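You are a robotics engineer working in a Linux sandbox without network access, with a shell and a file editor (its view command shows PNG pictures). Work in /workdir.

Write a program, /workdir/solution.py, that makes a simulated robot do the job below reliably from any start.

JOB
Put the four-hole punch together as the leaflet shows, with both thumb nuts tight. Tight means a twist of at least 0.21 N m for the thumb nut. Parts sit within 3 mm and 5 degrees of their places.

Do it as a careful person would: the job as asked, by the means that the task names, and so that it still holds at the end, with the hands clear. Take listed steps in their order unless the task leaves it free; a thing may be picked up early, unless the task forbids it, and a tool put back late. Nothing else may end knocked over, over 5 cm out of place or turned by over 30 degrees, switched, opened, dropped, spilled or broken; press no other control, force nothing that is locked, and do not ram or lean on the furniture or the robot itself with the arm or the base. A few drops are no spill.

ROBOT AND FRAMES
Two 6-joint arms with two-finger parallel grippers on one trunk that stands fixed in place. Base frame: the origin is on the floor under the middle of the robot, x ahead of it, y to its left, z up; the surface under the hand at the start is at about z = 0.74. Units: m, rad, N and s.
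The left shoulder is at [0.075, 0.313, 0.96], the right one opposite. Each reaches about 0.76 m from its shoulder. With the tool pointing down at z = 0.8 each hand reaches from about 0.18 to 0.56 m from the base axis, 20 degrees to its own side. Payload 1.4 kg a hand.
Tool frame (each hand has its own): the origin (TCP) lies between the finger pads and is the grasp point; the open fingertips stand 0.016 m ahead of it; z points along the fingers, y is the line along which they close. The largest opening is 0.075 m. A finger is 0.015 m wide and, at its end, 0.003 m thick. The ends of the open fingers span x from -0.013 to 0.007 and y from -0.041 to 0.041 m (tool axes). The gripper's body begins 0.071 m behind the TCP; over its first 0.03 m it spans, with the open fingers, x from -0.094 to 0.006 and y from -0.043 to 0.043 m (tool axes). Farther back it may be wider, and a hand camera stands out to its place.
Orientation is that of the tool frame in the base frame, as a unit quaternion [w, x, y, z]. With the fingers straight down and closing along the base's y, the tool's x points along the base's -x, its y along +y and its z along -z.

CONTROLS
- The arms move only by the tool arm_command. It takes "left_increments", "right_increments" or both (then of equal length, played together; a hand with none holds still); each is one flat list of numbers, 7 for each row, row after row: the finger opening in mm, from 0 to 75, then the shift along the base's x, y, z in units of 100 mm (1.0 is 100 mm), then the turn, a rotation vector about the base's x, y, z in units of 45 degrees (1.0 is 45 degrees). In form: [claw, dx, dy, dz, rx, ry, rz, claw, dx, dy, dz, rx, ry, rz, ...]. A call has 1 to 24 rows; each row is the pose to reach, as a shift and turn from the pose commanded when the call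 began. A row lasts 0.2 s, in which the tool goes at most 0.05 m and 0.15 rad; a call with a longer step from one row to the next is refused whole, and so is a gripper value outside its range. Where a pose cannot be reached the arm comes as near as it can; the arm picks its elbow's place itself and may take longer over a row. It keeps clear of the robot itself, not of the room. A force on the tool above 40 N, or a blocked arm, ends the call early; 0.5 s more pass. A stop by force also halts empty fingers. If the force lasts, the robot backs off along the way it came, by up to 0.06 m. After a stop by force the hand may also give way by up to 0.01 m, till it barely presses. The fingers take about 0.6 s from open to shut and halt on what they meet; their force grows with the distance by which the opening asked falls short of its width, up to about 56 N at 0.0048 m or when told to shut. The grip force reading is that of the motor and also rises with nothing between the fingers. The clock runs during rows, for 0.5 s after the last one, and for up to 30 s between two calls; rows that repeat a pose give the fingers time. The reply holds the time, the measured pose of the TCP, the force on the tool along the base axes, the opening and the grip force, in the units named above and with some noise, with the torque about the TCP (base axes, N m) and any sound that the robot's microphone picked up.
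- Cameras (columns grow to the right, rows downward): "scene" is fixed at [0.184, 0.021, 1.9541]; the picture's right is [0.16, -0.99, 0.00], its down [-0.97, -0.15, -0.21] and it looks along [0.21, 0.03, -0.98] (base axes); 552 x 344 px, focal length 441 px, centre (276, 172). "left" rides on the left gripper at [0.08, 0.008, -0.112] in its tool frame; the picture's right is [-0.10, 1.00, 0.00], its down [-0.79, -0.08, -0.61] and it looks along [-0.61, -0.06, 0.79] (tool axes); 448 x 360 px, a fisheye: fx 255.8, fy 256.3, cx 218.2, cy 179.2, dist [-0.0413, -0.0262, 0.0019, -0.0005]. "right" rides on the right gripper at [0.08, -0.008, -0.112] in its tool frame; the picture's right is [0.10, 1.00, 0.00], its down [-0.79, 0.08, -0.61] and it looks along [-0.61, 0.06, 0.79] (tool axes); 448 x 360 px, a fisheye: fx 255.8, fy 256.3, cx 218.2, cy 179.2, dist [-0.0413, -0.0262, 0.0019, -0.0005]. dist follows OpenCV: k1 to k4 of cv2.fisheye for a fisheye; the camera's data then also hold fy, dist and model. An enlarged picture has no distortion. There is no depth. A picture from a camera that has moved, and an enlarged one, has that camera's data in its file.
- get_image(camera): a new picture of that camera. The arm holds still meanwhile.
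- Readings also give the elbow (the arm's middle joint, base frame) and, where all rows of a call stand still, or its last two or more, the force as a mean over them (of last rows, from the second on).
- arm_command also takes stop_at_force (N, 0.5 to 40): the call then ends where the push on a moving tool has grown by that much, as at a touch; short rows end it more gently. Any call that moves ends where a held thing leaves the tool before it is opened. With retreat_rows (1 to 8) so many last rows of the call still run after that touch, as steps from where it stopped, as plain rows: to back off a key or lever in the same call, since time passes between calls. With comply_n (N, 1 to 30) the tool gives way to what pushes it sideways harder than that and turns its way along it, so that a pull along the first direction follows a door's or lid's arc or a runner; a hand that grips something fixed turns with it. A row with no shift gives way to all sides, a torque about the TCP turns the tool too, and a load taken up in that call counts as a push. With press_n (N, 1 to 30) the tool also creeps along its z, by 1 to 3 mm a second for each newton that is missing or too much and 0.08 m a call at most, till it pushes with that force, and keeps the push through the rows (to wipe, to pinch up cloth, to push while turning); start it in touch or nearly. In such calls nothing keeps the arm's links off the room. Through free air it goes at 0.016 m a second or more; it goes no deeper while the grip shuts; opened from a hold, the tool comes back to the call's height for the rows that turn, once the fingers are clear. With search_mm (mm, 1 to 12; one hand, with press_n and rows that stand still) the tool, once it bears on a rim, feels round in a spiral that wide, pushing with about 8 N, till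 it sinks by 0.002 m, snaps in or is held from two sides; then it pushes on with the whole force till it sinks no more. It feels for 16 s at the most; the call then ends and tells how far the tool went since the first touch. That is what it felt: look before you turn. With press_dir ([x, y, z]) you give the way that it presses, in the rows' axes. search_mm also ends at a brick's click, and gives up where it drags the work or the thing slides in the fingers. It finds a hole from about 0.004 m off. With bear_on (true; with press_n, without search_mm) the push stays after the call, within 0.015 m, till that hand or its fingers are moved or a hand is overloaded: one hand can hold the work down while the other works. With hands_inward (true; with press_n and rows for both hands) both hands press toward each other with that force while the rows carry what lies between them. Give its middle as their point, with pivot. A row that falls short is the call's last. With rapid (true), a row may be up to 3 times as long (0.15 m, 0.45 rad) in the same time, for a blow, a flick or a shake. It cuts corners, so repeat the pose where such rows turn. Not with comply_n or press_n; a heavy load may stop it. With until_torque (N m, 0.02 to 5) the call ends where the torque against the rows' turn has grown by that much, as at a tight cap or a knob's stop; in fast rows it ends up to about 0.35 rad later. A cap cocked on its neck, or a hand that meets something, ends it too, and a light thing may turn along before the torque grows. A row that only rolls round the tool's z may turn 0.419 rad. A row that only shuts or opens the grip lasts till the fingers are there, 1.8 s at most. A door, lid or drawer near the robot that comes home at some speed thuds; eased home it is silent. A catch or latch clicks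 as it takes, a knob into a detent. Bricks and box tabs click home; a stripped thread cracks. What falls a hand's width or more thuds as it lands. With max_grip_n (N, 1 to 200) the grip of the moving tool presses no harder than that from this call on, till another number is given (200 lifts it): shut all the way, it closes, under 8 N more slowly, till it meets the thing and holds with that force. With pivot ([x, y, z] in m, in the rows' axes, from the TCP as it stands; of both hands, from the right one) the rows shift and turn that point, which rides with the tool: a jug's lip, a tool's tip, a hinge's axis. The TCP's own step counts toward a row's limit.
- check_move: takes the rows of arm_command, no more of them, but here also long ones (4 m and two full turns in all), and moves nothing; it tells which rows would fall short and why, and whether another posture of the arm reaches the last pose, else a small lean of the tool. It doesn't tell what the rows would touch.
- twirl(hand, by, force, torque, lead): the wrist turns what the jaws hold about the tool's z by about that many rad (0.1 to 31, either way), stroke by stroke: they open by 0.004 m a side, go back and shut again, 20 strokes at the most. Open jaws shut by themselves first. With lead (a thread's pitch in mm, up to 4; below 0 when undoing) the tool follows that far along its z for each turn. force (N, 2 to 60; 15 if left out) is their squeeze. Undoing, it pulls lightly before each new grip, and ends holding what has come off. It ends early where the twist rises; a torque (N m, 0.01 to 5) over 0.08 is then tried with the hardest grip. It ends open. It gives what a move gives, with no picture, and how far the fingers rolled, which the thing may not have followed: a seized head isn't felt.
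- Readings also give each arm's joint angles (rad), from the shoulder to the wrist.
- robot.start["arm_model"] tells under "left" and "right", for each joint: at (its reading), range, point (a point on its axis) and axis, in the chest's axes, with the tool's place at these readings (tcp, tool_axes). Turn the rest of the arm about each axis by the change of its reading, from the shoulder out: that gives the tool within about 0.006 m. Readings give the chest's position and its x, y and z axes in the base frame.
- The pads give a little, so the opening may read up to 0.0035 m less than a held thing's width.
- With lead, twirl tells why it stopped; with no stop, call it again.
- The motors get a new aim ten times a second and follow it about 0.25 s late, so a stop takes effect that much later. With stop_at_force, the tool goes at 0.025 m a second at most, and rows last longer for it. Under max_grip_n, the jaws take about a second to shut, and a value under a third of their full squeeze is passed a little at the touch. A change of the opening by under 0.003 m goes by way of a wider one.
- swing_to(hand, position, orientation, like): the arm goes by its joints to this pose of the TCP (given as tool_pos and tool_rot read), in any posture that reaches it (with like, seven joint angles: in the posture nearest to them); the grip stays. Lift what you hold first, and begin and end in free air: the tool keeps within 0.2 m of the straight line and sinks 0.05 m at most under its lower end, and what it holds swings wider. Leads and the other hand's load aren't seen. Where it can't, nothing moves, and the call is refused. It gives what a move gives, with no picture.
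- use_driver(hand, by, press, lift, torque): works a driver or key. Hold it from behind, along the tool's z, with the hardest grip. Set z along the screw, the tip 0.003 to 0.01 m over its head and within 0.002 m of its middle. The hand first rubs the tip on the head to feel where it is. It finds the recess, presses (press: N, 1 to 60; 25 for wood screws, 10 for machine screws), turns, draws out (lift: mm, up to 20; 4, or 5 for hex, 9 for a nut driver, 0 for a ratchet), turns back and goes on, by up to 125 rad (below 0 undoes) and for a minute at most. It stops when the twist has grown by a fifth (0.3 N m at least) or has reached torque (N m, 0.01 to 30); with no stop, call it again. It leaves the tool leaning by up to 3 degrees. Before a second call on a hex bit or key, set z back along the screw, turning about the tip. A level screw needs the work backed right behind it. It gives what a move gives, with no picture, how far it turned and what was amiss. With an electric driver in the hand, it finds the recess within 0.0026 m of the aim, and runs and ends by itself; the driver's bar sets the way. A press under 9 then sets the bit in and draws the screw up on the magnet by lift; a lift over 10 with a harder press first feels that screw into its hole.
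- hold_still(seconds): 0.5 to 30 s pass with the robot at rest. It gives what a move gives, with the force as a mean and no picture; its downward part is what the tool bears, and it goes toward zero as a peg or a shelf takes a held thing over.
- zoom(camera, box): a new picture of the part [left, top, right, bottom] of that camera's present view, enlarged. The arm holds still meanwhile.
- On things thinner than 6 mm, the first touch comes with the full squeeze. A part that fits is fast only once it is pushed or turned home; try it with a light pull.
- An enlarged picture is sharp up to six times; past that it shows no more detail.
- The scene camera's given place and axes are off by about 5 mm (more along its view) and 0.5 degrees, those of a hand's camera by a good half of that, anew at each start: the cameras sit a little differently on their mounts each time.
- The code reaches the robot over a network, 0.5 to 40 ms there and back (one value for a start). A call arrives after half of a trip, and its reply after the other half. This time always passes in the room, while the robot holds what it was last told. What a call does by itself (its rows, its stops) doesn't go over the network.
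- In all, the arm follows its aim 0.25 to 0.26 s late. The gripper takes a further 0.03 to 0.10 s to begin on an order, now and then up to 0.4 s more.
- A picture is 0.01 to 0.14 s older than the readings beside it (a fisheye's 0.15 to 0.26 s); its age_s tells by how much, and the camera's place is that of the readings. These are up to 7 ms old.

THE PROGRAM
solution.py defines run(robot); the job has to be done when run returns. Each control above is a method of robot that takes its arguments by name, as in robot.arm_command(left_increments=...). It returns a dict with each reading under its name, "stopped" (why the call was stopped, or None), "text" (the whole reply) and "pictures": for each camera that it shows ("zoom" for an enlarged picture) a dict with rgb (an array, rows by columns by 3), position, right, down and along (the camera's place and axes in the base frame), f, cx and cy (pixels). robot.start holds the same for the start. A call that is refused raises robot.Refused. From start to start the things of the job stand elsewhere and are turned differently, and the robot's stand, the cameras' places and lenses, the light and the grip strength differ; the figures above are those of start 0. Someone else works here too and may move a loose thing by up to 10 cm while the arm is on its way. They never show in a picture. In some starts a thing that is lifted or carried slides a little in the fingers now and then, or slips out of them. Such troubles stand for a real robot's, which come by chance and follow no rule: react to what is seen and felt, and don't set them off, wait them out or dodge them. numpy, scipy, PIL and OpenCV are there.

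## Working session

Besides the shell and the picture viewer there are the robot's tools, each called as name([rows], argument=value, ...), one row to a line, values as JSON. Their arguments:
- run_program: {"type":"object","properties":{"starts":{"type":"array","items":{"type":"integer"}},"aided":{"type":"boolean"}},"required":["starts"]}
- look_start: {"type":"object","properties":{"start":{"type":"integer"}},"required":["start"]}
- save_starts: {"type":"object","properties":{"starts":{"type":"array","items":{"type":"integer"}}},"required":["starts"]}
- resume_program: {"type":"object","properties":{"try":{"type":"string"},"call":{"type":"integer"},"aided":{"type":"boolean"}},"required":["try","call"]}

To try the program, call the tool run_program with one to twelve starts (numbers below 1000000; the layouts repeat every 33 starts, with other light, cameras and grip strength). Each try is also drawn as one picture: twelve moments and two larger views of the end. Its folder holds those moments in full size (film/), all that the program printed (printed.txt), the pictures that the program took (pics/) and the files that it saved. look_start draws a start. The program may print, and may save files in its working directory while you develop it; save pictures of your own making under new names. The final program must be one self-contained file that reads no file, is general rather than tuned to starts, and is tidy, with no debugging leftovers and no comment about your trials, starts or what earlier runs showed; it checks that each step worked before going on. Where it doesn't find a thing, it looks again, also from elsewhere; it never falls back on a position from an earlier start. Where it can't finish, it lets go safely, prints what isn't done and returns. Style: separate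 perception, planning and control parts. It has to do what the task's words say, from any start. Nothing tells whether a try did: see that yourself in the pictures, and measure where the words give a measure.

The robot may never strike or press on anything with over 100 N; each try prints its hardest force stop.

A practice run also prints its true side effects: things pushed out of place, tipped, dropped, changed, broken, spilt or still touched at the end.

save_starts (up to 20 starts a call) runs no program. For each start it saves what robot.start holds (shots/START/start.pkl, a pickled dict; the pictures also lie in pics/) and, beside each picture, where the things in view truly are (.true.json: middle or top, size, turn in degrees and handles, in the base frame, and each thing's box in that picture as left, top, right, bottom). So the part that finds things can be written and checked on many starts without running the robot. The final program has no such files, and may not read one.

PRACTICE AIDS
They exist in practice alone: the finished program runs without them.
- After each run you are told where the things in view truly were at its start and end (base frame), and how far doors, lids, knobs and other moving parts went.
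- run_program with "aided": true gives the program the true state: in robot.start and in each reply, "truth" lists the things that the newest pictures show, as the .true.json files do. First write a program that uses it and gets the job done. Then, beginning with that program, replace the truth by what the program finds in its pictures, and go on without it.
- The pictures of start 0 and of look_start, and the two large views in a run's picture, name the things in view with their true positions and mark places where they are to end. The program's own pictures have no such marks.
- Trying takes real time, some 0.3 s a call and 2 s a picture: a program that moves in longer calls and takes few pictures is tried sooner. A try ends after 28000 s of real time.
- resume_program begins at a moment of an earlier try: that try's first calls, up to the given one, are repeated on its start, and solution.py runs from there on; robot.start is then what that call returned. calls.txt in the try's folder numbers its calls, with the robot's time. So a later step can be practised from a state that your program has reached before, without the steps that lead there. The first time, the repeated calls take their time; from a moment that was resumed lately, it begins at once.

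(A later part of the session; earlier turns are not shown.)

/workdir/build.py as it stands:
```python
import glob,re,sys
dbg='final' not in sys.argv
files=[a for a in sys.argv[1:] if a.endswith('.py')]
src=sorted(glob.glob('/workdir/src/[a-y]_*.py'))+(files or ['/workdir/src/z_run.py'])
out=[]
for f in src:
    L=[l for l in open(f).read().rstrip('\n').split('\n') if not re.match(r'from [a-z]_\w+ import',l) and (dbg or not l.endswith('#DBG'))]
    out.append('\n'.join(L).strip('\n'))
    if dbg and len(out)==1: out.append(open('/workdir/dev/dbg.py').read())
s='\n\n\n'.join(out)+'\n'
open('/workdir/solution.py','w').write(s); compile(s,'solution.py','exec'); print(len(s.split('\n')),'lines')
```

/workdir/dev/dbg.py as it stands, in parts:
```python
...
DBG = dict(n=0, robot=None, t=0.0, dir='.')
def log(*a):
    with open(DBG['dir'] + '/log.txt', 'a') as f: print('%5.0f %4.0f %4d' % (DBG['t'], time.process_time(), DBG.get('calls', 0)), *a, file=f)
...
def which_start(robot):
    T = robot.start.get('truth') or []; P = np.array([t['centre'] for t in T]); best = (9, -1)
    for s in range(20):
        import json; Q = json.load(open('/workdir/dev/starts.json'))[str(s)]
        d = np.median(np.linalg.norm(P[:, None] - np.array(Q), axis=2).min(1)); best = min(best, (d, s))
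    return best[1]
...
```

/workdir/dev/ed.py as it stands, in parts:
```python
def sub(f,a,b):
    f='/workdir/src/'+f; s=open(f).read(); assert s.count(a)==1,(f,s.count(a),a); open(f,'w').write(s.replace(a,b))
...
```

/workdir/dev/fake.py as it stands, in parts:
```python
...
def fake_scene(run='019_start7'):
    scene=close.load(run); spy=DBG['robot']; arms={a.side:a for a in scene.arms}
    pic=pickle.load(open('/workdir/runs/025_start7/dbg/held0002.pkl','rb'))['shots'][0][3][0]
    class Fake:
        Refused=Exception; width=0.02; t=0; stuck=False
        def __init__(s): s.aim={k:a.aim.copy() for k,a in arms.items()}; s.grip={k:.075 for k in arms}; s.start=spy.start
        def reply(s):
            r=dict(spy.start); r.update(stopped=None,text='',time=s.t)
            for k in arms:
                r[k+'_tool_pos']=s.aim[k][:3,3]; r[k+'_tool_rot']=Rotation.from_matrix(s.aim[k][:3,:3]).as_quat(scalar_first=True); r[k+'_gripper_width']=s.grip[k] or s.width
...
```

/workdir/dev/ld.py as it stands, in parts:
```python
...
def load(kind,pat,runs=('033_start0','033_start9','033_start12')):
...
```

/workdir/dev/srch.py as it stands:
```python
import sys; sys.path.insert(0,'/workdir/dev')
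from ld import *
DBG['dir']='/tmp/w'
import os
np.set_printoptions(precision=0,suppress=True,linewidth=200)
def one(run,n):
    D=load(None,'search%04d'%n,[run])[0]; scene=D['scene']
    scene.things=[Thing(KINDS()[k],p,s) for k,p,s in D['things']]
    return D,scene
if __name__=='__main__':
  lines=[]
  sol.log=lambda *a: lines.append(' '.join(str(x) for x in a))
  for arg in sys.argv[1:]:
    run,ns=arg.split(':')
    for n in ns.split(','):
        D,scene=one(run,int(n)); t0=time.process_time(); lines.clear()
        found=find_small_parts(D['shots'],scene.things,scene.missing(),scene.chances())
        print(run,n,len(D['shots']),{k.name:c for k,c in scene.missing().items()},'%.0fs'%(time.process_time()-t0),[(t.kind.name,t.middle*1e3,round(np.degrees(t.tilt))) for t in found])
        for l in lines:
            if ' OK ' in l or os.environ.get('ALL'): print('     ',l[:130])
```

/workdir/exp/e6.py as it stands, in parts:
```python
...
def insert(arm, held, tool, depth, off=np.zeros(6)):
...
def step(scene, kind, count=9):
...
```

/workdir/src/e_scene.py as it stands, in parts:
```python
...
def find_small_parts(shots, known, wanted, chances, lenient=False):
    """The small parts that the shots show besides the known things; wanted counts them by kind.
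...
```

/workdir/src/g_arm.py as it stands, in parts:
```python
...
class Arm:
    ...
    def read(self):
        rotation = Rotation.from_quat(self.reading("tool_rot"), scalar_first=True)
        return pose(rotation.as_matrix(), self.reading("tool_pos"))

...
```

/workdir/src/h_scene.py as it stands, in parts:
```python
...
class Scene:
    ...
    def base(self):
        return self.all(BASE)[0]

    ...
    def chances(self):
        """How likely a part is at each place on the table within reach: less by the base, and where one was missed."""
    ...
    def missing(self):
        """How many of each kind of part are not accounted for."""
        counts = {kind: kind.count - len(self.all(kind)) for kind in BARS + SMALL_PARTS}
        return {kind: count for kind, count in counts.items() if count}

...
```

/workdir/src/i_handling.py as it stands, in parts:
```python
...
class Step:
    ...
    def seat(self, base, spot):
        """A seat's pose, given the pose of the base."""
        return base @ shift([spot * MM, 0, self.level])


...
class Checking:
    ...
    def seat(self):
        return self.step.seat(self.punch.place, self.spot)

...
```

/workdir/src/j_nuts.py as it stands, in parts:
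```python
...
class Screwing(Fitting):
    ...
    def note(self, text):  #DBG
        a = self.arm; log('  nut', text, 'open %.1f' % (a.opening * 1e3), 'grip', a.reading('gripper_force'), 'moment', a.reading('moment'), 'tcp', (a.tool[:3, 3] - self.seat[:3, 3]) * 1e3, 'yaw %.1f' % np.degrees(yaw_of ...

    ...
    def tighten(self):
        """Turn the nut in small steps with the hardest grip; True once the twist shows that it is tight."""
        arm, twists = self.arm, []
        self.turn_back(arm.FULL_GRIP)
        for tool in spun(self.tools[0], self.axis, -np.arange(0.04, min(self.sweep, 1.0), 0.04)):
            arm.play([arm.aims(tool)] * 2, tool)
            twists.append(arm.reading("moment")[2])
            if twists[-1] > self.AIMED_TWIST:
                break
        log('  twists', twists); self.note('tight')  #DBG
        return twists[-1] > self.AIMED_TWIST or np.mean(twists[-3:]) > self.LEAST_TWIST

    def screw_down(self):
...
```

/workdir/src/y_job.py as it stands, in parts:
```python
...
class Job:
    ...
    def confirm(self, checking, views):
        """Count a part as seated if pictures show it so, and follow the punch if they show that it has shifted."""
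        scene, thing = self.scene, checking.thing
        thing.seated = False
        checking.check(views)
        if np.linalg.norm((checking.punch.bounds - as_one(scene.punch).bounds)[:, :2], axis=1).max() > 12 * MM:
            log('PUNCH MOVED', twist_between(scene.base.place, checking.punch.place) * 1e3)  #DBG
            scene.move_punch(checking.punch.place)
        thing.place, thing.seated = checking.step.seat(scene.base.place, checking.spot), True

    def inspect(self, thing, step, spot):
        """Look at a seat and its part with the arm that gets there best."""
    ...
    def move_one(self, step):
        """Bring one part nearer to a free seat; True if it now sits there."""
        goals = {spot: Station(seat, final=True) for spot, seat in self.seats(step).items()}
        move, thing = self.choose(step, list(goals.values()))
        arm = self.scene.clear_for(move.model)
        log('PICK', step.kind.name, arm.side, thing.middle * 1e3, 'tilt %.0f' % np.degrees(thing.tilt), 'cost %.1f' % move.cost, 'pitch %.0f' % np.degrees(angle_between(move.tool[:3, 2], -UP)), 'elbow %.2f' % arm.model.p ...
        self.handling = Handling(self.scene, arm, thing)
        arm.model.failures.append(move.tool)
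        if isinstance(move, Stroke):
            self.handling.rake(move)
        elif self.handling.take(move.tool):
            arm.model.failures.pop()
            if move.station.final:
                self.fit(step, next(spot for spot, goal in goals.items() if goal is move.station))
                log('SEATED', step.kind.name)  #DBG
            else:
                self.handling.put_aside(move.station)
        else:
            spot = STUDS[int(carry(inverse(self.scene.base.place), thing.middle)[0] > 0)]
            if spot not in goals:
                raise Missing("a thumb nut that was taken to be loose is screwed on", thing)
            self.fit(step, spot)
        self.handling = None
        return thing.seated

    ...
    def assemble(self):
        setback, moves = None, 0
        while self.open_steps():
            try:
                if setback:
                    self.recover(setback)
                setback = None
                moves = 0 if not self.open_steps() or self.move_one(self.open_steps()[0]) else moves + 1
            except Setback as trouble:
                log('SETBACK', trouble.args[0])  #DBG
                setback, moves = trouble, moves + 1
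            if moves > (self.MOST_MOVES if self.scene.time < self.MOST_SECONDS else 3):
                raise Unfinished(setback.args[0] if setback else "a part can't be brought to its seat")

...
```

```bash
cd /workdir && cat > /tmp/e7.py <<'EOF'
import sys; sys.path.insert(0,'/workdir/dev')
from ed import *
sub('j_nuts.py','''        log('  twists', twists); self.note('tight')  #DBG
''','''        log('  twists', twists); self.note('tight')  #DBG
        print(f"The twist on a thumb nut has risen to {twists[-1]:.2f} N m after {self.turns:.1f} turns.")
''')
sub('y_job.py','''                log('SETBACK', trouble.args[0])  #DBG
''','''                log('SETBACK', trouble.args[0])  #DBG
                print(f"At {self.scene.time:.0f} s: {trouble.args[0]}.")
''')
sub('y_job.py','''                log('SEATED', step.kind.name)  #DBG
''','''                log('SEATED', step.kind.name)  #DBG
''')
sub('y_job.py','''checking.step.seat(scene.base.place, checking.spot), True
''','''checking.step.seat(scene.base.place, checking.spot), True
        print(f"At {scene.time:.0f} s: a {thing.kind.name} is seen on its seat.")
''')
EOF
python3 /tmp/e7.py && python3 build.py && cat > /tmp/pl3.py <<'EOF'
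import sys; sys.path.insert(0,'/workdir/dev')
from srch import *
sol.log=lambda *a: None
D,scene=one('042_start24',151)
scene.things+=find_small_parts(D['shots'],scene.things,scene.missing(),scene.chances())
s=open('/workdir/dev/plan.py').read().replace("scene=close.load(run); ","")
exec(s)
EOF
OMP_NUM_THREADS=1 python3 /tmp/pl3.py x & cd /workdir; sleep 2; OMP_NUM_THREADS=1 python3 dev/fake.py 030_start0 2>&1 | tail -5; wait; grep -c SEATED /tmp/w/log.txt; grep SETBACK /tmp/w/log.txt; sed -n 1,20p dev/dbg.py | cut -c1-200
```

```text
3450 lines
x 1s (pinR35) pinR11/p53 hanR3
At 974 s: a pin is seen on its seat.
At 1053 s: a pin is seen on its seat.
At 1130 s: a pin is seen on its seat.
At 1169 s: a handle bar is seen on its seat.
1173.699999999999 768 30.899161227
19
import os, pickle, time
cv2.setNumThreads(1)
np.set_printoptions(precision=1, suppress=True, linewidth=200)
CAP = 1600
DBG = dict(n=0, robot=None, t=0.0, dir='.')
def log(*a):
    with open(DBG['dir'] + '/log.txt', 'a') as f: print('%5.0f %4.0f %4d' % (DBG['t'], time.process_time(), DBG.get('calls', 0)), *a, file=f)
def overlay(view, items=(), text=''):
    im = view.rgb.copy()
    edge = cv2.morphologyEx(view.masked.astype(np.uint8), cv2.MORPH_GRADIENT, np.ones((2, 2), np.uint8)) > 0
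    im[edge] = (0, 160, 255)
    for k, t in enumerate(items):
        for u in Trace.of(view, t.shape, t.place, [o for o in items if o is not t]).pixels:
            cv2.circle(im, (int(u[0] * 8), int(u[1] * 8)), 5, [(255, 0, 255), (0, 255, 0), (0, 255, 255)][k % 3], -1, shift=3)
    cv2.putText(im, text, (3, 14), 0, 0.45, (255, 0, 0), 1)
    return im
def show(tag, views, items=(), text=''):
    DBG['n'] += 1
    os.makedirs(DBG['dir'] + '/dbg', exist_ok=True)
    ims = [overlay(v, items, text) for v in views]; h = max(i.shape[0] for i in ims)
```

```bash
cd /workdir && find runs/042_*/dbg -name "*.pkl" ! -name "ck_survey.pkl" ! -path "*start24/dbg/search0151*" ! -path "*start28/dbg/search0033*" ! -path "*start26/dbg/search0016*" -delete; rm -rf runs/042_*/pics; du -sh runs; tar czf dev/backup/src_043.tgz src exp dev/*.py
```

```text
1.3G	runs
```

run_program(starts=[32,55,57,61,34,49,52,33,41,44,43,46], aided=false)

```text
start 32: the program ran to its end; ended at 1396 s after 806 calls; force stops 0; side effects: none; picture: runs/043_start32/film.png
truly, at the start (base frame, m): punch base middle [0.428, 0.046, 0.773], turned -88.0 degrees; punch die middle [0.658, 0.532, 0.748], turned 177.0 degrees; return spring middle [0.334, 0.207, 0.753], turned -157.0 degrees; punch pin middle [0.304, -0.257, 0.764], turned -133.0 degrees; punch die middle [0.642, 0.123, 0.748], turned 115.0 degrees; return spring middle [0.561, 0.5, 0.753], turned 30.0 degrees; punch pin middle [0.469, -0.377, 0.77], turned 138.0 degrees; punch die middle [0.598, 0.436, 0.754], turned 101.0 degrees; return spring middle [0.523, 0.184, 0.753], turned -57.0 degrees; punch pin middle [0.289, -0.347, 0.764], turned 71.0 degrees; punch die middle [0.522, 0.535, 0.748], turned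 -31.0 degrees; return spring middle [0.575, 0.349, 0.753], turned 53.0 degrees; punch pin middle [0.544, 0.028, 0.764], turned -63.0 degrees; spacer collar middle [0.285, 0.19, 0.746], turned -38.0 degrees; spacer collar middle [0.488, 0.464, 0.751], turned -117.0 degrees; paper bed middle [0.48, 0.288, 0.749], turned 0.0 degrees
truly, at the end (base frame, m): punch base middle [0.428, 0.046, 0.773], turned -88.0 degrees; punch die middle [0.445, -0.074, 0.759], turned 138.0 degrees; return spring middle [0.437, 0.168, 0.806], turned -97.0 degrees; punch pin middle [0.445, -0.073, 0.806], turned -89.0 degrees; punch die middle [0.442, 0.006, 0.759], turned 86.0 degrees; return spring middle [0.446, -0.071, 0.806], turned -35.0 degrees; punch pin middle [0.44, 0.087, 0.806], turned -169.0 degrees; punch die middle [0.44, 0.087, 0.759], turned 74.0 degrees; return spring middle [0.44, 0.087, 0.806], turned -133.0 degrees; punch pin middle [0.442, 0.007, 0.806], turned 127.0 degrees; punch die middle [0.437, 0.167, 0.759], turned -47.0 degrees; return spring middle [0.444, 0.009, 0.806], turned -2.0 degrees; punch pin middle [0.437, 0.167, 0.806], turned -56.0 degrees; spacer collar middle [0.436, 0.205, 0.774], turned 42.0 degrees; spacer collar middle [0.447, -0.112, 0.774], turned 136.0 degrees; paper bed middle [0.435, 0.047, 0.767], turned -88.0 degrees
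At 125 s: a die is seen on its seat.
At 165 s: a die is seen on its seat.
At 200 s: a die is seen on its seat.
At 281 s: a die is seen on its seat.
At 332 s: a paper bed is seen on its seat.
At 370 s: a collar is seen on its seat.
At 412 s: a collar is seen on its seat.
At 478 s: a guide bar is seen on its seat.
The twist on a thumb nut has risen to 0.43 N m after 5.2 turns.
At 665 s: a thumb nut is seen on its seat.
The twist on a thumb nut has risen to 0.43 N m after 5.2 turns.
At 880 s: a thumb nut is seen on its seat.
At 915 s: a spring is seen on its seat.
At 962 s: a spring is seen on its seat.
At 1000 s: a spring is seen on its seat.
At 1039 s: a spring is seen on its seat.
At 1162 s: a pin is seen on its seat.
At 1229 s: a pin is seen on its seat.
At 1284 s: a pin is seen on its seat.
At 1344 s: a pin is seen on its seat.
At 1390 s: a handle bar is seen on its seat.
The punch is put together, and both thumb nuts are tight.

start 55: the program ran to its end; ended at 1923 s after 1142 calls; force stops 0; side effects: none; picture: runs/043_start55/film.png
truly, at the start (base frame, m): punch base middle [0.455, -0.071, 0.773], turned 40.0 degrees; punch die middle [0.238, 0.296, 0.748], turned 110.0 degrees; return spring middle [0.316, 0.387, 0.753], turned 32.0 degrees; punch pin middle [0.583, -0.568, 0.764], turned 54.0 degrees; punch die middle [0.601, 0.111, 0.748], turned -13.0 degrees; return spring middle [0.497, 0.425, 0.753], turned -91.0 degrees; punch pin middle [0.282, -0.542, 0.764], turned 42.0 degrees; punch die middle [0.391, 0.451, 0.748], turned 100.0 degrees; return spring middle [0.276, 0.267, 0.753], turned 18.0 degrees; punch pin middle [0.509, -0.527, 0.764], turned -107.0 degrees; punch die middle [0.601, 0.301, 0.748], turned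 104.0 degrees; return spring middle [0.573, 0.392, 0.753], turned -27.0 degrees; punch pin middle [0.325, -0.479, 0.77], turned 64.0 degrees; spacer collar middle [0.266, 0.339, 0.746], turned -137.0 degrees; spacer collar middle [0.449, 0.247, 0.746], turned -95.0 degrees; paper bed middle [0.43, 0.188, 0.749], turned 0.0 degrees
truly, at the end (base frame, m): punch base middle [0.455, -0.071, 0.773], turned 40.0 degrees; punch die middle [0.477, -0.035, 0.759], turned -174.0 degrees; return spring middle [0.418, -0.087, 0.806], turned -57.0 degrees; punch pin middle [0.539, 0.016, 0.806], turned 119.0 degrees; punch die middle [0.539, 0.016, 0.759], turned -21.0 degrees; return spring middle [0.356, -0.139, 0.806], turned -153.0 degrees; punch pin middle [0.416, -0.087, 0.806], turned -159.0 degrees; punch die middle [0.416, -0.087, 0.759], turned 30.0 degrees; return spring middle [0.479, -0.036, 0.806], turned 44.0 degrees; punch pin middle [0.478, -0.035, 0.806], turned -43.0 degrees; punch die middle [0.355, -0.138, 0.759], turned 49.0 degrees; return spring middle [0.539, 0.016, 0.806], turned -67.0 degrees; punch pin middle [0.356, -0.138, 0.806], turned 121.0 degrees; spacer collar middle [0.568, 0.04, 0.774], turned 116.0 degrees; spacer collar middle [0.325, -0.163, 0.774], turned -102.0 degrees; paper bed middle [0.452, -0.066, 0.767], turned 40.0 degrees
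At 129 s: a die is seen on its seat.
At 180 s: a die is seen on its seat.
At 234 s: a die is seen on its seat.
At 282 s: a die is seen on its seat.
At 381 s: a paper bed is seen on its seat.
At 441 s: a collar is seen on its seat.
At 496 s: a collar is seen on its seat.
At 558 s: a guide bar is seen on its seat.
The twist on a thumb nut has risen to 0.43 N m after 7.2 turns.
At 1019 s: a thumb nut is seen on its seat.
The twist on a thumb nut has risen to 0.57 N m after 5.7 turns.
At 1374 s: a thumb nut is seen on its seat.
At 1424 s: a spring is seen on its seat.
At 1476 s: a spring is seen on its seat.
At 1525 s: a spring is seen on its seat.
At 1610 s: a spring is seen on its seat.
At 1674 s: a pin is seen on its seat.
At 1747 s: a pin is seen on its seat.
At 1818 s: a pin is seen on its seat.
At 1874 s: a pin is seen on its seat.
At 1918 s: a handle bar is seen on its seat.
The punch is put together, and both thumb nuts are tight.

start 57: the program ran to its end; ended at 1537 s after 895 calls; force stops 0; side effects: none; picture: runs/043_start57/film.png
truly, at the start (base frame, m): punch base middle [0.47, -0.048, 0.773], turned -88.0 degrees; punch die middle [0.568, 0.099, 0.748], turned -170.0 degrees; return spring middle [0.392, 0.244, 0.753], turned 21.0 degrees; punch pin middle [0.484, -0.394, 0.77], turned 41.0 degrees; punch die middle [0.401, 0.37, 0.748], turned -84.0 degrees; return spring middle [0.599, 0.41, 0.753], turned -161.0 degrees; punch pin middle [0.418, -0.572, 0.764], turned 149.0 degrees; punch die middle [0.749, 0.23, 0.748], turned 135.0 degrees; return spring middle [0.51, 0.428, 0.753], turned 153.0 degrees; punch pin middle [0.454, -0.359, 0.746], turned -174.0 degrees; punch die middle [0.445, 0.331, 0.754], turned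 162.0 degrees; return spring middle [0.325, 0.403, 0.753], turned 96.0 degrees; punch pin middle [0.5, -0.474, 0.75], turned -174.0 degrees; spacer collar middle [0.354, 0.304, 0.75], turned 48.0 degrees; spacer collar middle [0.569, 0.349, 0.752], turned 104.0 degrees; paper bed middle [0.48, 0.188, 0.749], turned 0.0 degrees
truly, at the end (base frame, m): punch base middle [0.47, -0.048, 0.773], turned -88.0 degrees; punch die middle [0.485, -0.088, 0.759], turned 174.0 degrees; return spring middle [0.482, -0.006, 0.806], turned -14.0 degrees; punch pin middle [0.487, -0.167, 0.806], turned -141.0 degrees; punch die middle [0.478, 0.072, 0.759], turned -149.0 degrees; return spring middle [0.489, -0.167, 0.806], turned 136.0 degrees; punch pin middle [0.484, -0.087, 0.806], turned -158.0 degrees; punch die middle [0.487, -0.167, 0.759], turned 168.0 degrees; return spring middle [0.484, -0.086, 0.806], turned 101.0 degrees; punch pin middle [0.481, -0.007, 0.806], turned -163.0 degrees; punch die middle [0.482, -0.008, 0.759], turned 158.0 degrees; return spring middle [0.48, 0.073, 0.806], turned 128.0 degrees; punch pin middle [0.478, 0.072, 0.806], turned 71.0 degrees; spacer collar middle [0.477, 0.111, 0.774], turned -57.0 degrees; spacer collar middle [0.489, -0.205, 0.774], turned -34.0 degrees; paper bed middle [0.476, -0.049, 0.767], turned -88.0 degrees
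At 133 s: a die is seen on its seat.
At 168 s: a die is seen on its seat.
At 201 s: a die is seen on its seat.
At 282 s: a die is seen on its seat.
At 358 s: the paper bed doesn't sit right.
At 358 s: no paper bed is within reach.
At 402 s: a paper bed is seen on its seat.
At 463 s: a collar is seen on its seat.
At 496 s: the collar lies differently.
At 579 s: a collar is seen on its seat.
At 621 s: a guide bar is seen on its seat.
The twist on a thumb nut has risen to 0.46 N m after 5.3 turns.
At 795 s: a thumb nut is seen on its seat.
The twist on a thumb nut has risen to 0.47 N m after 5.1 turns.
At 1005 s: a thumb nut is seen on its seat.
At 1054 s: a spring is seen on its seat.
At 1089 s: a spring is seen on its seat.
At 1126 s: a spring is seen on its seat.
At 1177 s: a spring is seen on its seat.
At 1249 s: a pin is seen on its seat.
At 1306 s: a pin is seen on its seat.
At 1384 s: a pin is seen on its seat.
At 1472 s: a pin is seen on its seat.
At 1532 s: a handle bar is seen on its seat.
The punch is put together, and both thumb nuts are tight.

start 61: the program ran to its end; ended at 1895 s after 1065 calls; force stops 0; side effects: none; picture: runs/043_start61/film.png
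truly, at the start (base frame, m): punch base middle [0.475, -0.136, 0.773], turned -91.0 degrees; punch die middle [0.449, 0.277, 0.748], turned -136.0 degrees; return spring middle [0.32, 0.214, 0.753], turned 56.0 degrees; punch pin middle [0.463, -0.553, 0.77], turned 67.0 degrees; punch die middle [0.61, 0.164, 0.748], turned -116.0 degrees; return spring middle [0.369, 0.025, 0.753], turned -8.0 degrees; punch pin middle [0.72, -0.512, 0.764], turned 55.0 degrees; punch die middle [0.324, 0.154, 0.748], turned 148.0 degrees; return spring middle [0.682, 0.284, 0.753], turned -162.0 degrees; punch pin middle [0.569, -0.574, 0.77], turned -106.0 degrees; punch die middle [0.739, 0.229, 0.748], turned 153.0 degrees; return spring middle [0.642, 0.307, 0.753], turned 128.0 degrees; punch pin middle [0.393, -0.345, 0.764], turned 138.0 degrees; spacer collar middle [0.375, -0.154, 0.746], turned -178.0 degrees; spacer collar middle [0.54, 0.225, 0.752], turned 166.0 degrees; paper bed middle [0.48, 0.088, 0.749], turned 0.0 degrees
truly, at the end (base frame, m): punch base middle [0.475, -0.136, 0.773], turned -91.0 degrees; punch die middle [0.489, -0.017, 0.759], turned 157.0 degrees; return spring middle [0.487, -0.018, 0.806], turned 58.0 degrees; punch pin middle [0.486, -0.178, 0.806], turned 120.0 degrees; punch die middle [0.488, -0.097, 0.759], turned -99.0 degrees; return spring middle [0.485, -0.259, 0.806], turned -4.0 degrees; punch pin middle [0.488, -0.017, 0.806], turned 110.0 degrees; punch die middle [0.487, -0.177, 0.759], turned 105.0 degrees; return spring middle [0.487, -0.178, 0.806], turned 144.0 degrees; punch pin middle [0.488, -0.097, 0.806], turned -52.0 degrees; punch die middle [0.487, -0.257, 0.759], turned 159.0 degrees; return spring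 middle [0.486, -0.098, 0.806], turned 85.0 degrees; punch pin middle [0.485, -0.257, 0.806], turned 169.0 degrees; spacer collar middle [0.485, -0.295, 0.774], turned 79.0 degrees; spacer collar middle [0.49, 0.022, 0.774], turned -120.0 degrees; paper bed middle [0.481, -0.137, 0.767], turned -91.0 degrees
At 137 s: a die is seen on its seat.
At 194 s: a die is seen on its seat.
At 251 s: a die is seen on its seat.
At 330 s: a die is seen on its seat.
At 434 s: a paper bed is seen on its seat.
At 474 s: a collar is seen on its seat.
At 532 s: a collar is seen on its seat.
At 590 s: a guide bar is seen on its seat.
The twist on a thumb nut has risen to 0.49 N m after 6.2 turns.
At 1031 s: a thumb nut is seen on its seat.
At 1070 s: the thumb nut lies differently.
The twist on a thumb nut has risen to 0.55 N m after 6.1 turns.
At 1394 s: a thumb nut is seen on its seat.
At 1438 s: a spring is seen on its seat.
At 1492 s: a spring is seen on its seat.
At 1578 s: a spring is seen on its seat.
At 1629 s: a spring is seen on its seat.
At 1690 s: a pin is seen on its seat.
At 1745 s: a pin is seen on its seat.
At 1791 s: a pin is seen on its seat.
At 1841 s: a pin is seen on its seat.
At 1890 s: a handle bar is seen on its seat.
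The punch is put together, and both thumb nuts are tight.

start 34: the program ran to its end; ended at 1932 s after 1270 calls; force stops 0; side effects: none; picture: runs/043_start34/film.png
truly, at the start (base frame, m): punch base middle [0.354, -0.172, 0.773], turned 148.0 degrees; punch die middle [0.256, 0.3, 0.748], turned 76.0 degrees; return spring middle [0.182, 0.227, 0.753], turned 17.0 degrees; punch pin middle [0.243, -0.608, 0.764], turned 157.0 degrees; punch die middle [0.454, 0.368, 0.748], turned -40.0 degrees; return spring middle [0.356, 0.148, 0.753], turned -13.0 degrees; punch pin middle [0.641, -0.49, 0.764], turned -162.0 degrees; return spring middle [0.642, 0.32, 0.753], turned 117.0 degrees; punch pin middle [0.517, -0.447, 0.764], turned -43.0 degrees; punch die middle [0.413, 0.347, 0.748], turned -123.0 degrees; return spring middle [0.536, 0.14, 0.753], turned -6.0 degrees; punch pin middle [0.565, -0.255, 0.764], turned 174.0 degrees; spacer collar middle [0.398, 0.138, 0.746], turned 1.0 degrees; spacer collar middle [0.414, 0.016, 0.746], turned 59.0 degrees; paper bed middle [0.365, 0.08, 0.749], turned 1.0 degrees; guide bar middle [0.358, -0.35, 0.748], turned 0.0 degrees
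truly, at the end (base frame, m): punch base middle [0.354, -0.172, 0.773], turned 148.0 degrees; punch die middle [0.245, -0.12, 0.759], turned 156.0 degrees; return spring middle [0.449, -0.246, 0.806], turned 176.0 degrees; punch pin middle [0.245, -0.12, 0.806], turned -136.0 degrees; punch die middle [0.449, -0.247, 0.759], turned -142.0 degrees; return spring middle [0.246, -0.12, 0.806], turned 16.0 degrees; punch pin middle [0.449, -0.246, 0.806], turned -147.0 degrees; punch die middle [0.382, -0.204, 0.759], turned -38.0 degrees; return spring middle [0.382, -0.205, 0.806], turned 58.0 degrees; punch pin middle [0.313, -0.162, 0.806], turned -84.0 degrees; punch die middle [0.313, -0.162, 0.759], turned -157.0 degrees; return spring middle [0.313, -0.162, 0.806], turned -52.0 degrees; punch pin middle [0.381, -0.203, 0.806], turned 91.0 degrees; spacer collar middle [0.213, -0.099, 0.774], turned 23.0 degrees; spacer collar middle [0.482, -0.267, 0.774], turned 15.0 degrees; paper bed middle [0.351, -0.178, 0.767], turned 148.0 degrees
At 125 s: a die is seen on its seat.
At 173 s: a die is seen on its seat.
At 221 s: a die is seen on its seat.
At 277 s: a die is seen on its seat.
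At 372 s: a paper bed is seen on its seat.
At 426 s: a collar is seen on its seat.
At 474 s: a collar is seen on its seat.
At 488 s: the guide bar has gone from its place.
At 582 s: a guide bar is seen on its seat.
At 635 s: the thumb nut finds nothing beside its seat.
The twist on a thumb nut has risen to 0.48 N m after 6.1 turns.
At 1024 s: a thumb nut is seen on its seat.
The twist on a thumb nut has risen to 0.51 N m after 6.4 turns.
At 1459 s: a thumb nut is seen on its seat.
At 1505 s: a spring is seen on its seat.
At 1554 s: a spring is seen on its seat.
At 1605 s: a spring is seen on its seat.
At 1646 s: the spring lies differently.
At 1658 s: the spring lies differently.
At 1712 s: a spring is seen on its seat.
At 1755 s: a pin is seen on its seat.
At 1797 s: a pin is seen on its seat.
At 1840 s: a pin is seen on its seat.
At 1884 s: a pin is seen on its seat.
At 1927 s: a handle bar is seen on its seat.
The punch is put together, and both thumb nuts are tight.

start 49: the program ran to its end; ended at 1871 s after 1175 calls; force stops 0; side effects: none; picture: runs/043_start49/film.png
truly, at the start (base frame, m): punch base middle [0.378, -0.216, 0.773], turned 170.0 degrees; punch die middle [0.337, 0.167, 0.75], turned -173.0 degrees; return spring middle [0.201, -0.094, 0.753], turned 8.0 degrees; punch pin middle [0.249, -0.439, 0.764], turned 5.0 degrees; punch die middle [0.604, 0.083, 0.748], turned 129.0 degrees; return spring middle [0.27, -0.076, 0.753], turned -13.0 degrees; punch pin middle [0.46, -0.351, 0.764], turned 156.0 degrees; punch die middle [0.337, 0.212, 0.748], turned -122.0 degrees; return spring middle [0.563, 0.027, 0.753], turned 177.0 degrees; punch pin middle [0.638, -0.629, 0.764], turned -89.0 degrees; punch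 die middle [0.367, -0.088, 0.748], turned -111.0 degrees; return spring middle [0.537, -0.11, 0.753], turned -71.0 degrees; punch pin middle [0.294, -0.657, 0.77], turned -174.0 degrees; spacer collar middle [0.439, 0.223, 0.746], turned -47.0 degrees; spacer collar middle [0.185, 0.1, 0.746], turned 155.0 degrees; paper bed middle [0.348, -0.012, 0.749], turned 1.0 degrees
truly, at the end (base frame, m): punch base middle [0.378, -0.216, 0.773], turned 170.0 degrees; punch die middle [0.493, -0.25, 0.759], turned -172.0 degrees; return spring middle [0.414, -0.235, 0.806], turned 114.0 degrees; punch pin middle [0.257, -0.208, 0.806], turned 72.0 degrees; punch die middle [0.336, -0.221, 0.759], turned 94.0 degrees; return spring middle [0.257, -0.208, 0.806], turned -47.0 degrees; punch pin middle [0.336, -0.222, 0.806], turned 104.0 degrees; punch die middle [0.415, -0.236, 0.759], turned 166.0 degrees; return spring middle [0.495, -0.25, 0.806], turned 160.0 degrees; punch pin middle [0.494, -0.25, 0.806], turned -49.0 degrees; punch die middle [0.257, -0.207, 0.759], turned -169.0 degrees; return spring middle [0.336, -0.222, 0.806], turned 174.0 degrees; punch pin middle [0.415, -0.236, 0.806], turned -19.0 degrees; spacer collar middle [0.531, -0.257, 0.774], turned -94.0 degrees; spacer collar middle [0.22, -0.201, 0.774], turned 131.0 degrees; paper bed middle [0.377, -0.222, 0.767], turned 170.0 degrees
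At 136 s: a die is seen on its seat.
At 143 s: the die lies differently.
At 186 s: a die is seen on its seat.
At 229 s: a die is seen on its seat.
At 252 s: the die can't be put down as it is held.
At 276 s: the die lies differently.
At 361 s: a die is seen on its seat.
At 367 s: the paper bed has gone from its place.
At 490 s: a paper bed is seen on its seat.
At 543 s: a collar is seen on its seat.
At 582 s: a collar is seen on its seat.
At 635 s: a guide bar is seen on its seat.
The twist on a thumb nut has risen to 0.45 N m after 7.0 turns.
At 1098 s: a thumb nut is seen on its seat.
The twist on a thumb nut has risen to 0.46 N m after 5.8 turns.
At 1374 s: a thumb nut is seen on its seat.
At 1424 s: a spring is seen on its seat.
At 1474 s: a spring is seen on its seat.
At 1524 s: a spring is seen on its seat.
At 1563 s: a spring is seen on its seat.
At 1634 s: a pin is seen on its seat.
At 1685 s: a pin is seen on its seat.
At 1691 s: the pin lies differently.
At 1701 s: the pin lies differently.
At 1764 s: a pin is seen on its seat.
At 1825 s: a pin is seen on its seat.
At 1866 s: a handle bar is seen on its seat.
The punch is put together, and both thumb nuts are tight.

start 52: the program ran to its end; ended at 1300 s after 887 calls; force stops 0; side effects: hp guide is still touched; picture: runs/043_start52/film.png
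truly, at the start (base frame, m): punch base middle [0.47, 0.044, 0.773], turned -91.0 degrees; punch die middle [0.723, 0.35, 0.748], turned 168.0 degrees; return spring middle [0.458, 0.514, 0.753], turned -47.0 degrees; punch pin middle [0.622, -0.257, 0.764], turned -87.0 degrees; punch die middle [0.438, 0.348, 0.748], turned 69.0 degrees; return spring middle [0.324, 0.437, 0.753], turned -165.0 degrees; punch pin middle [0.545, 0.046, 0.764], turned -109.0 degrees; punch die middle [0.328, 0.032, 0.748], turned 86.0 degrees; return spring middle [0.391, 0.406, 0.759], turned 19.0 degrees; punch pin middle [0.557, -0.055, 0.764], turned 146.0 degrees; punch die middle [0.494, 0.425, 0.754], turned 170.0 degrees; return spring middle [0.283, 0.175, 0.753], turned -90.0 degrees; punch pin middle [0.615, -0.327, 0.764], turned -159.0 degrees; spacer collar middle [0.597, 0.349, 0.746], turned -149.0 degrees; spacer collar middle [0.598, 0.147, 0.746], turned -17.0 degrees; paper bed middle [0.48, 0.288, 0.749], turned 0.0 degrees
truly, at the end (base frame, m): punch base middle [0.47, 0.044, 0.773], turned -91.0 degrees; punch die middle [0.482, 0.004, 0.759], turned 150.0 degrees; return spring middle [0.458, 0.514, 0.753], turned -47.0 degrees; punch pin middle [0.622, -0.257, 0.764], turned -87.0 degrees; punch die middle [0.481, -0.076, 0.759], turned -35.0 degrees; return spring middle [0.324, 0.437, 0.753], turned -165.0 degrees; punch pin middle [0.545, 0.046, 0.764], turned -109.0 degrees; punch die middle [0.486, 0.163, 0.759], turned -53.0 degrees; return spring middle [0.391, 0.406, 0.759], turned 19.0 degrees; punch pin middle [0.557, -0.055, 0.764], turned 146.0 degrees; punch die middle [0.483, 0.084, 0.759], turned 125.0 degrees; return spring middle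 [0.283, 0.175, 0.753], turned -90.0 degrees; punch pin middle [0.615, -0.327, 0.764], turned -159.0 degrees; spacer collar middle [0.487, 0.202, 0.774], turned 166.0 degrees; spacer collar middle [0.48, -0.114, 0.774], turned -56.0 degrees; paper bed middle [0.477, 0.044, 0.767], turned -91.0 degrees
At 129 s: a die is seen on its seat.
At 134 s: the die lies differently.
At 193 s: a die is seen on its seat.
At 325 s: a die is seen on its seat.
At 325 s: no die is within reach.
At 431 s: the die lies differently.
At 462 s: the die lies differently.
At 496 s: the die lies differently.
At 528 s: the die lies differently.
At 552 s: the die has gone from its place.
At 608 s: the die lies differently.
At 628 s: the die lies differently.
At 656 s: the die has gone from its place.
At 750 s: a die is seen on its seat.
At 815 s: a paper bed is seen on its seat.
At 872 s: a collar is seen on its seat.
At 921 s: a collar is seen on its seat.
At 934 s: the guide bar has gone from its place.
At 1016 s: the guide bar has gone from its place.
At 1069 s: the guide bar lies differently.
At 1288 s: the guide bar doesn't go into its seat.
Not finished: there is no room to put the guide bar down. Still to be fitted: guide bar, thumb nut, spring, pin, handle bar.
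While standing clear: there is no room to put the guide bar down.
While standing clear: there is no room to put the guide bar down.

start 33: the program ran to its end; ended at 1617 s after 927 calls; force stops 0; side effects: none; picture: runs/043_start33/film.png
truly, at the start (base frame, m): punch base middle [0.465, 0.05, 0.773], turned -90.0 degrees; punch die middle [0.292, 0.477, 0.748], turned -42.0 degrees; return spring middle [0.594, 0.162, 0.753], turned 103.0 degrees; punch pin middle [0.56, -0.395, 0.75], turned -21.0 degrees; punch die middle [0.304, 0.423, 0.748], turned -148.0 degrees; return spring middle [0.526, 0.507, 0.753], turned -160.0 degrees; punch pin middle [0.491, -0.465, 0.764], turned 92.0 degrees; punch die middle [0.387, 0.388, 0.754], turned 25.0 degrees; return spring middle [0.477, 0.348, 0.753], turned 77.0 degrees; punch pin middle [0.482, -0.279, 0.755], turned 164.0 degrees; punch die middle [0.59, 0.12, 0.748], turned -156.0 degrees; return spring middle [0.643, 0.116, 0.753], turned -95.0 degrees; punch pin middle [0.662, -0.398, 0.764], turned -124.0 degrees; spacer collar middle [0.387, 0.497, 0.746], turned 69.0 degrees; spacer collar middle [0.69, 0.508, 0.746], turned -1.0 degrees; paper bed middle [0.457, 0.293, 0.749], turned 0.0 degrees
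truly, at the end (base frame, m): punch base middle [0.465, 0.05, 0.773], turned -90.0 degrees; punch die middle [0.478, 0.09, 0.759], turned 170.0 degrees; return spring middle [0.478, -0.07, 0.806], turned 98.0 degrees; punch pin middle [0.478, 0.171, 0.806], turned -161.0 degrees; punch die middle [0.478, 0.17, 0.759], turned 98.0 degrees; return spring middle [0.478, 0.091, 0.806], turned 140.0 degrees; punch pin middle [0.478, -0.069, 0.806], turned 125.0 degrees; punch die middle [0.477, 0.01, 0.759], turned -30.0 degrees; return spring middle [0.479, 0.17, 0.806], turned 66.0 degrees; punch pin middle [0.478, 0.011, 0.806], turned 93.0 degrees; punch die middle [0.478, -0.07, 0.759], turned 174.0 degrees; return spring middle [0.478, 0.01, 0.806], turned -93.0 degrees; punch pin middle [0.478, 0.091, 0.806], turned 173.0 degrees; spacer collar middle [0.478, 0.208, 0.774], turned 3.0 degrees; spacer collar middle [0.478, -0.108, 0.774], turned -164.0 degrees; paper bed middle [0.471, 0.049, 0.767], turned -90.0 degrees
At 135 s: a die is seen on its seat.
At 188 s: a die is seen on its seat.
At 235 s: a die is seen on its seat.
At 272 s: a die is seen on its seat.
At 336 s: a paper bed is seen on its seat.
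At 380 s: a collar is seen on its seat.
At 465 s: a collar is seen on its seat.
At 478 s: the guide bar has slipped from the fingers.
At 478 s: the right arm was stopped: stopped in row 1 (right hand): the held thing left the tool; the commanded pose is now the measured one.
At 487 s: the guide bar lies differently.
At 533 s: a guide bar is seen on its seat.
The twist on a thumb nut has risen to 0.44 N m after 5.2 turns.
At 809 s: a thumb nut is seen on its seat.
The twist on a thumb nut has risen to 0.48 N m after 5.2 turns.
At 995 s: a thumb nut is seen on its seat.
At 1036 s: a spring is seen on its seat.
At 1084 s: a spring is seen on its seat.
At 1098 s: the fingers missed the spring.
At 1181 s: a spring is seen on its seat.
At 1230 s: a spring is seen on its seat.
At 1292 s: a pin is seen on its seat.
At 1337 s: a pin is seen on its seat.
At 1433 s: a pin is seen on its seat.
At 1518 s: a pin is seen on its seat.
At 1611 s: a handle bar is seen on its seat.
The punch is put together, and both thumb nuts are tight.

start 41: the program ran to its end; ended at 1878 s after 1601 calls; force stops 0; side effects: none; picture: runs/043_start41/film.png
truly, at the start (base frame, m): punch base middle [0.537, -0.041, 0.773], turned 101.0 degrees; punch die middle [0.401, 0.008, 0.748], turned -18.0 degrees; return spring middle [0.367, -0.041, 0.753], turned 36.0 degrees; punch pin middle [0.69, -0.366, 0.764], turned 124.0 degrees; punch die middle [0.364, 0.11, 0.748], turned -180.0 degrees; return spring middle [0.768, 0.29, 0.753], turned 84.0 degrees; punch pin middle [0.478, -0.516, 0.764], turned -108.0 degrees; punch die middle [0.329, -0.001, 0.748], turned -21.0 degrees; return spring middle [0.403, 0.38, 0.753], turned -179.0 degrees; punch pin middle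 [0.638, -0.161, 0.764], turned -115.0 degrees; punch die middle [0.324, 0.266, 0.748], turned -8.0 degrees; return spring middle [0.661, 0.296, 0.753], turned -8.0 degrees; punch pin middle [0.734, -0.299, 0.764], turned 15.0 degrees; spacer collar middle [0.427, 0.245, 0.746], turned 2.0 degrees; spacer collar middle [0.491, 0.436, 0.746], turned -162.0 degrees; paper bed middle [0.48, 0.188, 0.749], turned 0.0 degrees
truly, at the end (base frame, m): punch base middle [0.537, -0.041, 0.773], turned 101.0 degrees; punch die middle [0.531, -0.083, 0.759], turned -62.0 degrees; return spring middle [0.37, -0.042, 0.753], turned 41.0 degrees; punch pin middle [0.69, -0.366, 0.764], turned 124.0 degrees; punch die middle [0.517, -0.004, 0.759], turned -175.0 degrees; return spring middle [0.768, 0.29, 0.753], turned 84.0 degrees; punch pin middle [0.478, -0.516, 0.764], turned -108.0 degrees; punch die middle [0.547, -0.161, 0.759], turned 140.0 degrees; return spring middle [0.375, 0.381, 0.747], turned 96.0 degrees; punch pin middle [0.638, -0.161, 0.764], turned -115.0 degrees; punch die middle [0.502, 0.074, 0.759], turned -39.0 degrees; return spring middle [0.667, 0.299, 0.753], turned -12.0 degrees; punch pin middle [0.734, -0.299, 0.764], turned 15.0 degrees; spacer collar middle [0.495, 0.112, 0.774], turned 78.0 degrees; spacer collar middle [0.554, -0.199, 0.774], turned 98.0 degrees; paper bed middle [0.532, -0.042, 0.767], turned 101.0 degrees
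At 118 s: a die is seen on its seat.
At 176 s: a die is seen on its seat.
At 188 s: the fingers missed the die.
At 282 s: a die is seen on its seat.
At 329 s: a die is seen on its seat.
At 427 s: a paper bed is seen on its seat.
At 472 s: a collar is seen on its seat.
At 544 s: a collar is seen on its seat.
At 614 s: a guide bar is seen on its seat.
At 664 s: the left arm was stopped: stopped in row 8 (left hand): the held thing left the tool; the commanded pose is now the measured one.
At 677 s: the thumb nut has gone from its place.
The twist on a thumb nut has risen to 0.45 N m after 5.7 turns.
At 1127 s: a thumb nut is seen on its seat.
At 1127 s: no thumb nut is within reach.
At 1219 s: the thumb nut lies differently.
At 1236 s: the fingers missed the thumb nut.
At 1310 s: no thumb nut is within reach.
At 1382 s: no thumb nut is within reach.
At 1492 s: the thumb nut lies differently.
At 1519 s: the fingers missed the thumb nut.
At 1606 s: no thumb nut is within reach.
At 1689 s: no thumb nut is within reach.
At 1800 s: the thumb nut lies differently.
At 1820 s: the fingers missed the thumb nut.
Not finished: call cap. Still to be fitted: thumb nut, spring, pin, handle bar.

start 44: the program ran to its end; ended at 1796 s after 996 calls; force stops 0; side effects: none; picture: runs/043_start44/film.png
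truly, at the start (base frame, m): punch base middle [0.47, -0.155, 0.773], turned -88.0 degrees; punch die middle [0.674, 0.256, 0.748], turned -16.0 degrees; return spring middle [0.324, 0.286, 0.753], turned 72.0 degrees; punch pin middle [0.741, -0.444, 0.764], turned 69.0 degrees; punch die middle [0.373, -0.092, 0.748], turned -56.0 degrees; return spring middle [0.704, 0.154, 0.753], turned -49.0 degrees; punch pin middle [0.356, -0.187, 0.764], turned 139.0 degrees; punch die middle [0.314, 0.021, 0.748], turned -40.0 degrees; return spring middle [0.743, 0.132, 0.753], turned 8.0 degrees; punch pin middle [0.669, -0.392, 0.764], turned 16.0 degrees; punch die middle [0.292, -0.051, 0.748], turned -176.0 degrees; return spring middle [0.406, 0.144, 0.753], turned 96.0 degrees; punch pin middle [0.484, -0.613, 0.764], turned -50.0 degrees; spacer collar middle [0.326, 0.151, 0.746], turned 114.0 degrees; spacer collar middle [0.581, 0.323, 0.746], turned 22.0 degrees; paper bed middle [0.48, 0.088, 0.749], turned 0.0 degrees
truly, at the end (base frame, m): punch base middle [0.47, -0.155, 0.773], turned -88.0 degrees; punch die middle [0.48, -0.035, 0.759], turned -21.0 degrees; return spring middle [0.482, -0.115, 0.806], turned 87.0 degrees; punch pin middle [0.479, -0.034, 0.806], turned 113.0 degrees; punch die middle [0.483, -0.195, 0.759], turned -51.0 degrees; return spring middle [0.485, -0.195, 0.806], turned -92.0 degrees; punch pin middle [0.486, -0.274, 0.806], turned -164.0 degrees; punch die middle [0.481, -0.115, 0.759], turned -55.0 degrees; return spring middle [0.486, -0.273, 0.806], turned 9.0 degrees; punch pin middle [0.482, -0.114, 0.806], turned 48.0 degrees; punch die middle [0.486, -0.275, 0.759], turned -142.0 degrees; return spring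 middle [0.479, -0.035, 0.806], turned 87.0 degrees; punch pin middle [0.484, -0.194, 0.806], turned -6.0 degrees; spacer collar middle [0.488, -0.313, 0.774], turned 37.0 degrees; spacer collar middle [0.478, 0.004, 0.774], turned -18.0 degrees; paper bed middle [0.476, -0.156, 0.767], turned -88.0 degrees
At 121 s: a die is seen on its seat.
At 170 s: a die is seen on its seat.
At 209 s: a die is seen on its seat.
At 268 s: a die is seen on its seat.
At 368 s: a paper bed is seen on its seat.
At 425 s: a collar is seen on its seat.
At 473 s: a collar is seen on its seat.
At 524 s: a guide bar is seen on its seat.
The twist on a thumb nut has risen to 0.49 N m after 5.3 turns.
At 732 s: a thumb nut is seen on its seat.
At 890 s: the thumb nut lies differently.
The twist on a thumb nut has risen to 0.55 N m after 6.0 turns.
At 1277 s: a thumb nut is seen on its seat.
At 1324 s: a spring is seen on its seat.
At 1374 s: a spring is seen on its seat.
At 1432 s: a spring is seen on its seat.
At 1553 s: a spring is seen on its seat.
At 1611 s: a pin is seen on its seat.
At 1657 s: a pin is seen on its seat.
At 1701 s: a pin is seen on its seat.
At 1748 s: a pin is seen on its seat.
At 1791 s: a handle bar is seen on its seat.
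The punch is put together, and both thumb nuts are tight.

start 43: the program ran to its end; ended at 1485 s after 896 calls; force stops 0; side effects: none; picture: runs/043_start43/film.png
truly, at the start (base frame, m): punch base middle [0.365, 0.05, 0.773], turned -90.0 degrees; punch die middle [0.235, 0.1, 0.748], turned 72.0 degrees; return spring middle [0.368, 0.481, 0.753], turned -153.0 degrees; punch pin middle [0.498, -0.038, 0.764], turned 47.0 degrees; punch die middle [0.621, 0.384, 0.748], turned 5.0 degrees; return spring middle [0.205, 0.456, 0.753], turned -150.0 degrees; punch pin middle [0.579, -0.323, 0.764], turned 40.0 degrees; punch die middle [0.361, 0.411, 0.754], turned -99.0 degrees; return spring middle [0.567, 0.355, 0.753], turned 8.0 degrees; punch pin middle [0.228, -0.414, 0.764], turned 93.0 degrees; punch die middle [0.529, 0.008, 0.748], turned 106.0 degrees; return spring middle [0.45, 0.082, 0.753], turned -93.0 degrees; punch pin middle [0.275, -0.404, 0.764], turned 18.0 degrees; spacer collar middle [0.411, 0.514, 0.746], turned 176.0 degrees; spacer collar middle [0.328, 0.533, 0.746], turned 31.0 degrees; paper bed middle [0.368, 0.295, 0.749], turned 0.0 degrees
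truly, at the end (base frame, m): punch base middle [0.365, 0.05, 0.773], turned -90.0 degrees; punch die middle [0.378, 0.09, 0.759], turned 112.0 degrees; return spring middle [0.379, 0.171, 0.806], turned 155.0 degrees; punch pin middle [0.378, 0.01, 0.806], turned 67.0 degrees; punch die middle [0.378, 0.01, 0.759], turned -56.0 degrees; return spring middle [0.379, 0.09, 0.806], turned -148.0 degrees; punch pin middle [0.378, 0.09, 0.806], turned 93.0 degrees; punch die middle [0.378, 0.17, 0.759], turned -142.0 degrees; return spring middle [0.378, -0.069, 0.806], turned -34.0 degrees; punch pin middle [0.377, -0.07, 0.806], turned 112.0 degrees; punch die middle [0.378, -0.07, 0.759], turned 137.0 degrees; return spring middle [0.377, 0.01, 0.806], turned -105.0 degrees; punch pin middle [0.379, 0.17, 0.806], turned 118.0 degrees; spacer collar middle [0.378, -0.108, 0.774], turned 87.0 degrees; spacer collar middle [0.378, 0.208, 0.774], turned 26.0 degrees; paper bed middle [0.371, 0.049, 0.767], turned -90.0 degrees
At 114 s: a die is seen on its seat.
At 150 s: a die is seen on its seat.
At 196 s: a die is seen on its seat.
At 214 s: the die lies differently.
At 260 s: a die is seen on its seat.
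At 335 s: a paper bed is seen on its seat.
At 374 s: a collar is seen on its seat.
At 415 s: a collar is seen on its seat.
At 468 s: a guide bar is seen on its seat.
The twist on a thumb nut has risen to 0.62 N m after 5.3 turns.
At 664 s: a thumb nut is seen on its seat.
The twist on a thumb nut has risen to 0.49 N m after 6.0 turns.
At 1017 s: a thumb nut is seen on its seat.
At 1053 s: a spring is seen on its seat.
At 1102 s: a spring is seen on its seat.
At 1136 s: a spring is seen on its seat.
At 1188 s: a spring is seen on its seat.
At 1248 s: a pin is seen on its seat.
At 1289 s: a pin is seen on its seat.
At 1341 s: a pin is seen on its seat.
At 1432 s: a pin is seen on its seat.
At 1480 s: a handle bar is seen on its seat.
The punch is put together, and both thumb nuts are tight.

start 46: the program ran to its end; ended at 2220 s after 1207 calls; force stops 0; side effects: none; picture: runs/043_start46/film.png
truly, at the start (base frame, m): punch base middle [0.444, -0.159, 0.773], turned -89.0 degrees; punch die middle [0.587, 0.216, 0.754], turned -148.0 degrees; return spring middle [0.696, 0.246, 0.753], turned -1.0 degrees; punch pin middle [0.657, -0.426, 0.764], turned -162.0 degrees; punch die middle [0.657, 0.188, 0.748], turned -175.0 degrees; return spring middle [0.358, -0.131, 0.753], turned -68.0 degrees; punch pin middle [0.586, -0.195, 0.764], turned -42.0 degrees; punch die middle [0.561, 0.141, 0.748], turned -66.0 degrees; return spring middle [0.417, 0.148, 0.753], turned 85.0 degrees; punch pin middle [0.307, -0.155, 0.764], turned -120.0 degrees; punch die middle [0.483, 0.305, 0.748], turned 177.0 degrees; return spring middle [0.383, 0.201, 0.759], turned -130.0 degrees; punch pin middle [0.308, -0.59, 0.764], turned -116.0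 degrees; spacer collar middle [0.416, 0.337, 0.746], turned 18.0 degrees; spacer collar middle [0.371, 0.267, 0.75], turned 149.0 degrees; paper bed middle [0.487, 0.081, 0.749], turned 1.0 degrees
truly, at the end (base frame, m): punch base middle [0.444, -0.159, 0.773], turned -89.0 degrees; punch die middle [0.458, -0.199, 0.759], turned -155.0 degrees; return spring middle [0.457, -0.12, 0.806], turned -110.0 degrees; punch pin middle [0.454, -0.04, 0.806], turned -162.0 degrees; punch die middle [0.46, -0.279, 0.759], turned 33.0 degrees; return spring middle [0.46, -0.28, 0.806], turned -30.0 degrees; punch pin middle [0.456, -0.12, 0.806], turned -63.0 degrees; punch die middle [0.457, -0.119, 0.759], turned -95.0 degrees; return spring middle [0.458, -0.199, 0.806], turned 38.0 degrees; punch pin middle [0.46, -0.28, 0.806], turned -103.0 degrees; punch die middle [0.455, -0.038, 0.759], turned 113.0 degrees; return spring middle [0.455, -0.04, 0.806], turned 163.0 degrees; punch pin middle [0.458, -0.2, 0.806], turned -70.0 degrees; spacer collar middle [0.455, -0.001, 0.774], turned -23.0 degrees; spacer collar middle [0.46, -0.317, 0.774], turned 104.0 degrees; paper bed middle [0.451, -0.158, 0.767], turned -89.0 degrees
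At 121 s: a die is seen on its seat.
At 159 s: a die is seen on its seat.
At 212 s: a die is seen on its seat.
At 224 s: the die lies differently.
At 266 s: the die lies differently.
At 310 s: the die lies differently.
At 327 s: the die lies differently.
At 373 s: the die lies differently.
At 448 s: the die lies differently.
At 588 s: the die lies differently.
At 602 s: the die lies differently.
At 695 s: a die is seen on its seat.
At 792 s: a paper bed is seen on its seat.
At 836 s: a collar is seen on its seat.
At 842 s: the collar lies differently.
At 920 s: a collar is seen on its seat.
At 963 s: a guide bar is seen on its seat.
The twist on a thumb nut has risen to 0.50 N m after 6.0 turns.
At 1247 s: a thumb nut is seen on its seat.
The twist on a thumb nut has risen to 0.54 N m after 5.1 turns.
At 1465 s: a thumb nut is seen on its seat.
At 1500 s: a spring is seen on its seat.
At 1556 s: a spring is seen on its seat.
At 1603 s: a spring is seen on its seat.
At 1624 s: the spring lies differently.
At 1666 s: the spring lies differently.
At 1789 s: a spring is seen on its seat.
At 1831 s: a pin is seen on its seat.
At 1872 s: a pin is seen on its seat.
At 1925 s: a pin is seen on its seat.
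At 1970 s: a pin is seen on its seat.
At 2216 s: a handle bar is seen on its seat.
The punch is put together, and both thumb nuts are tight.
```

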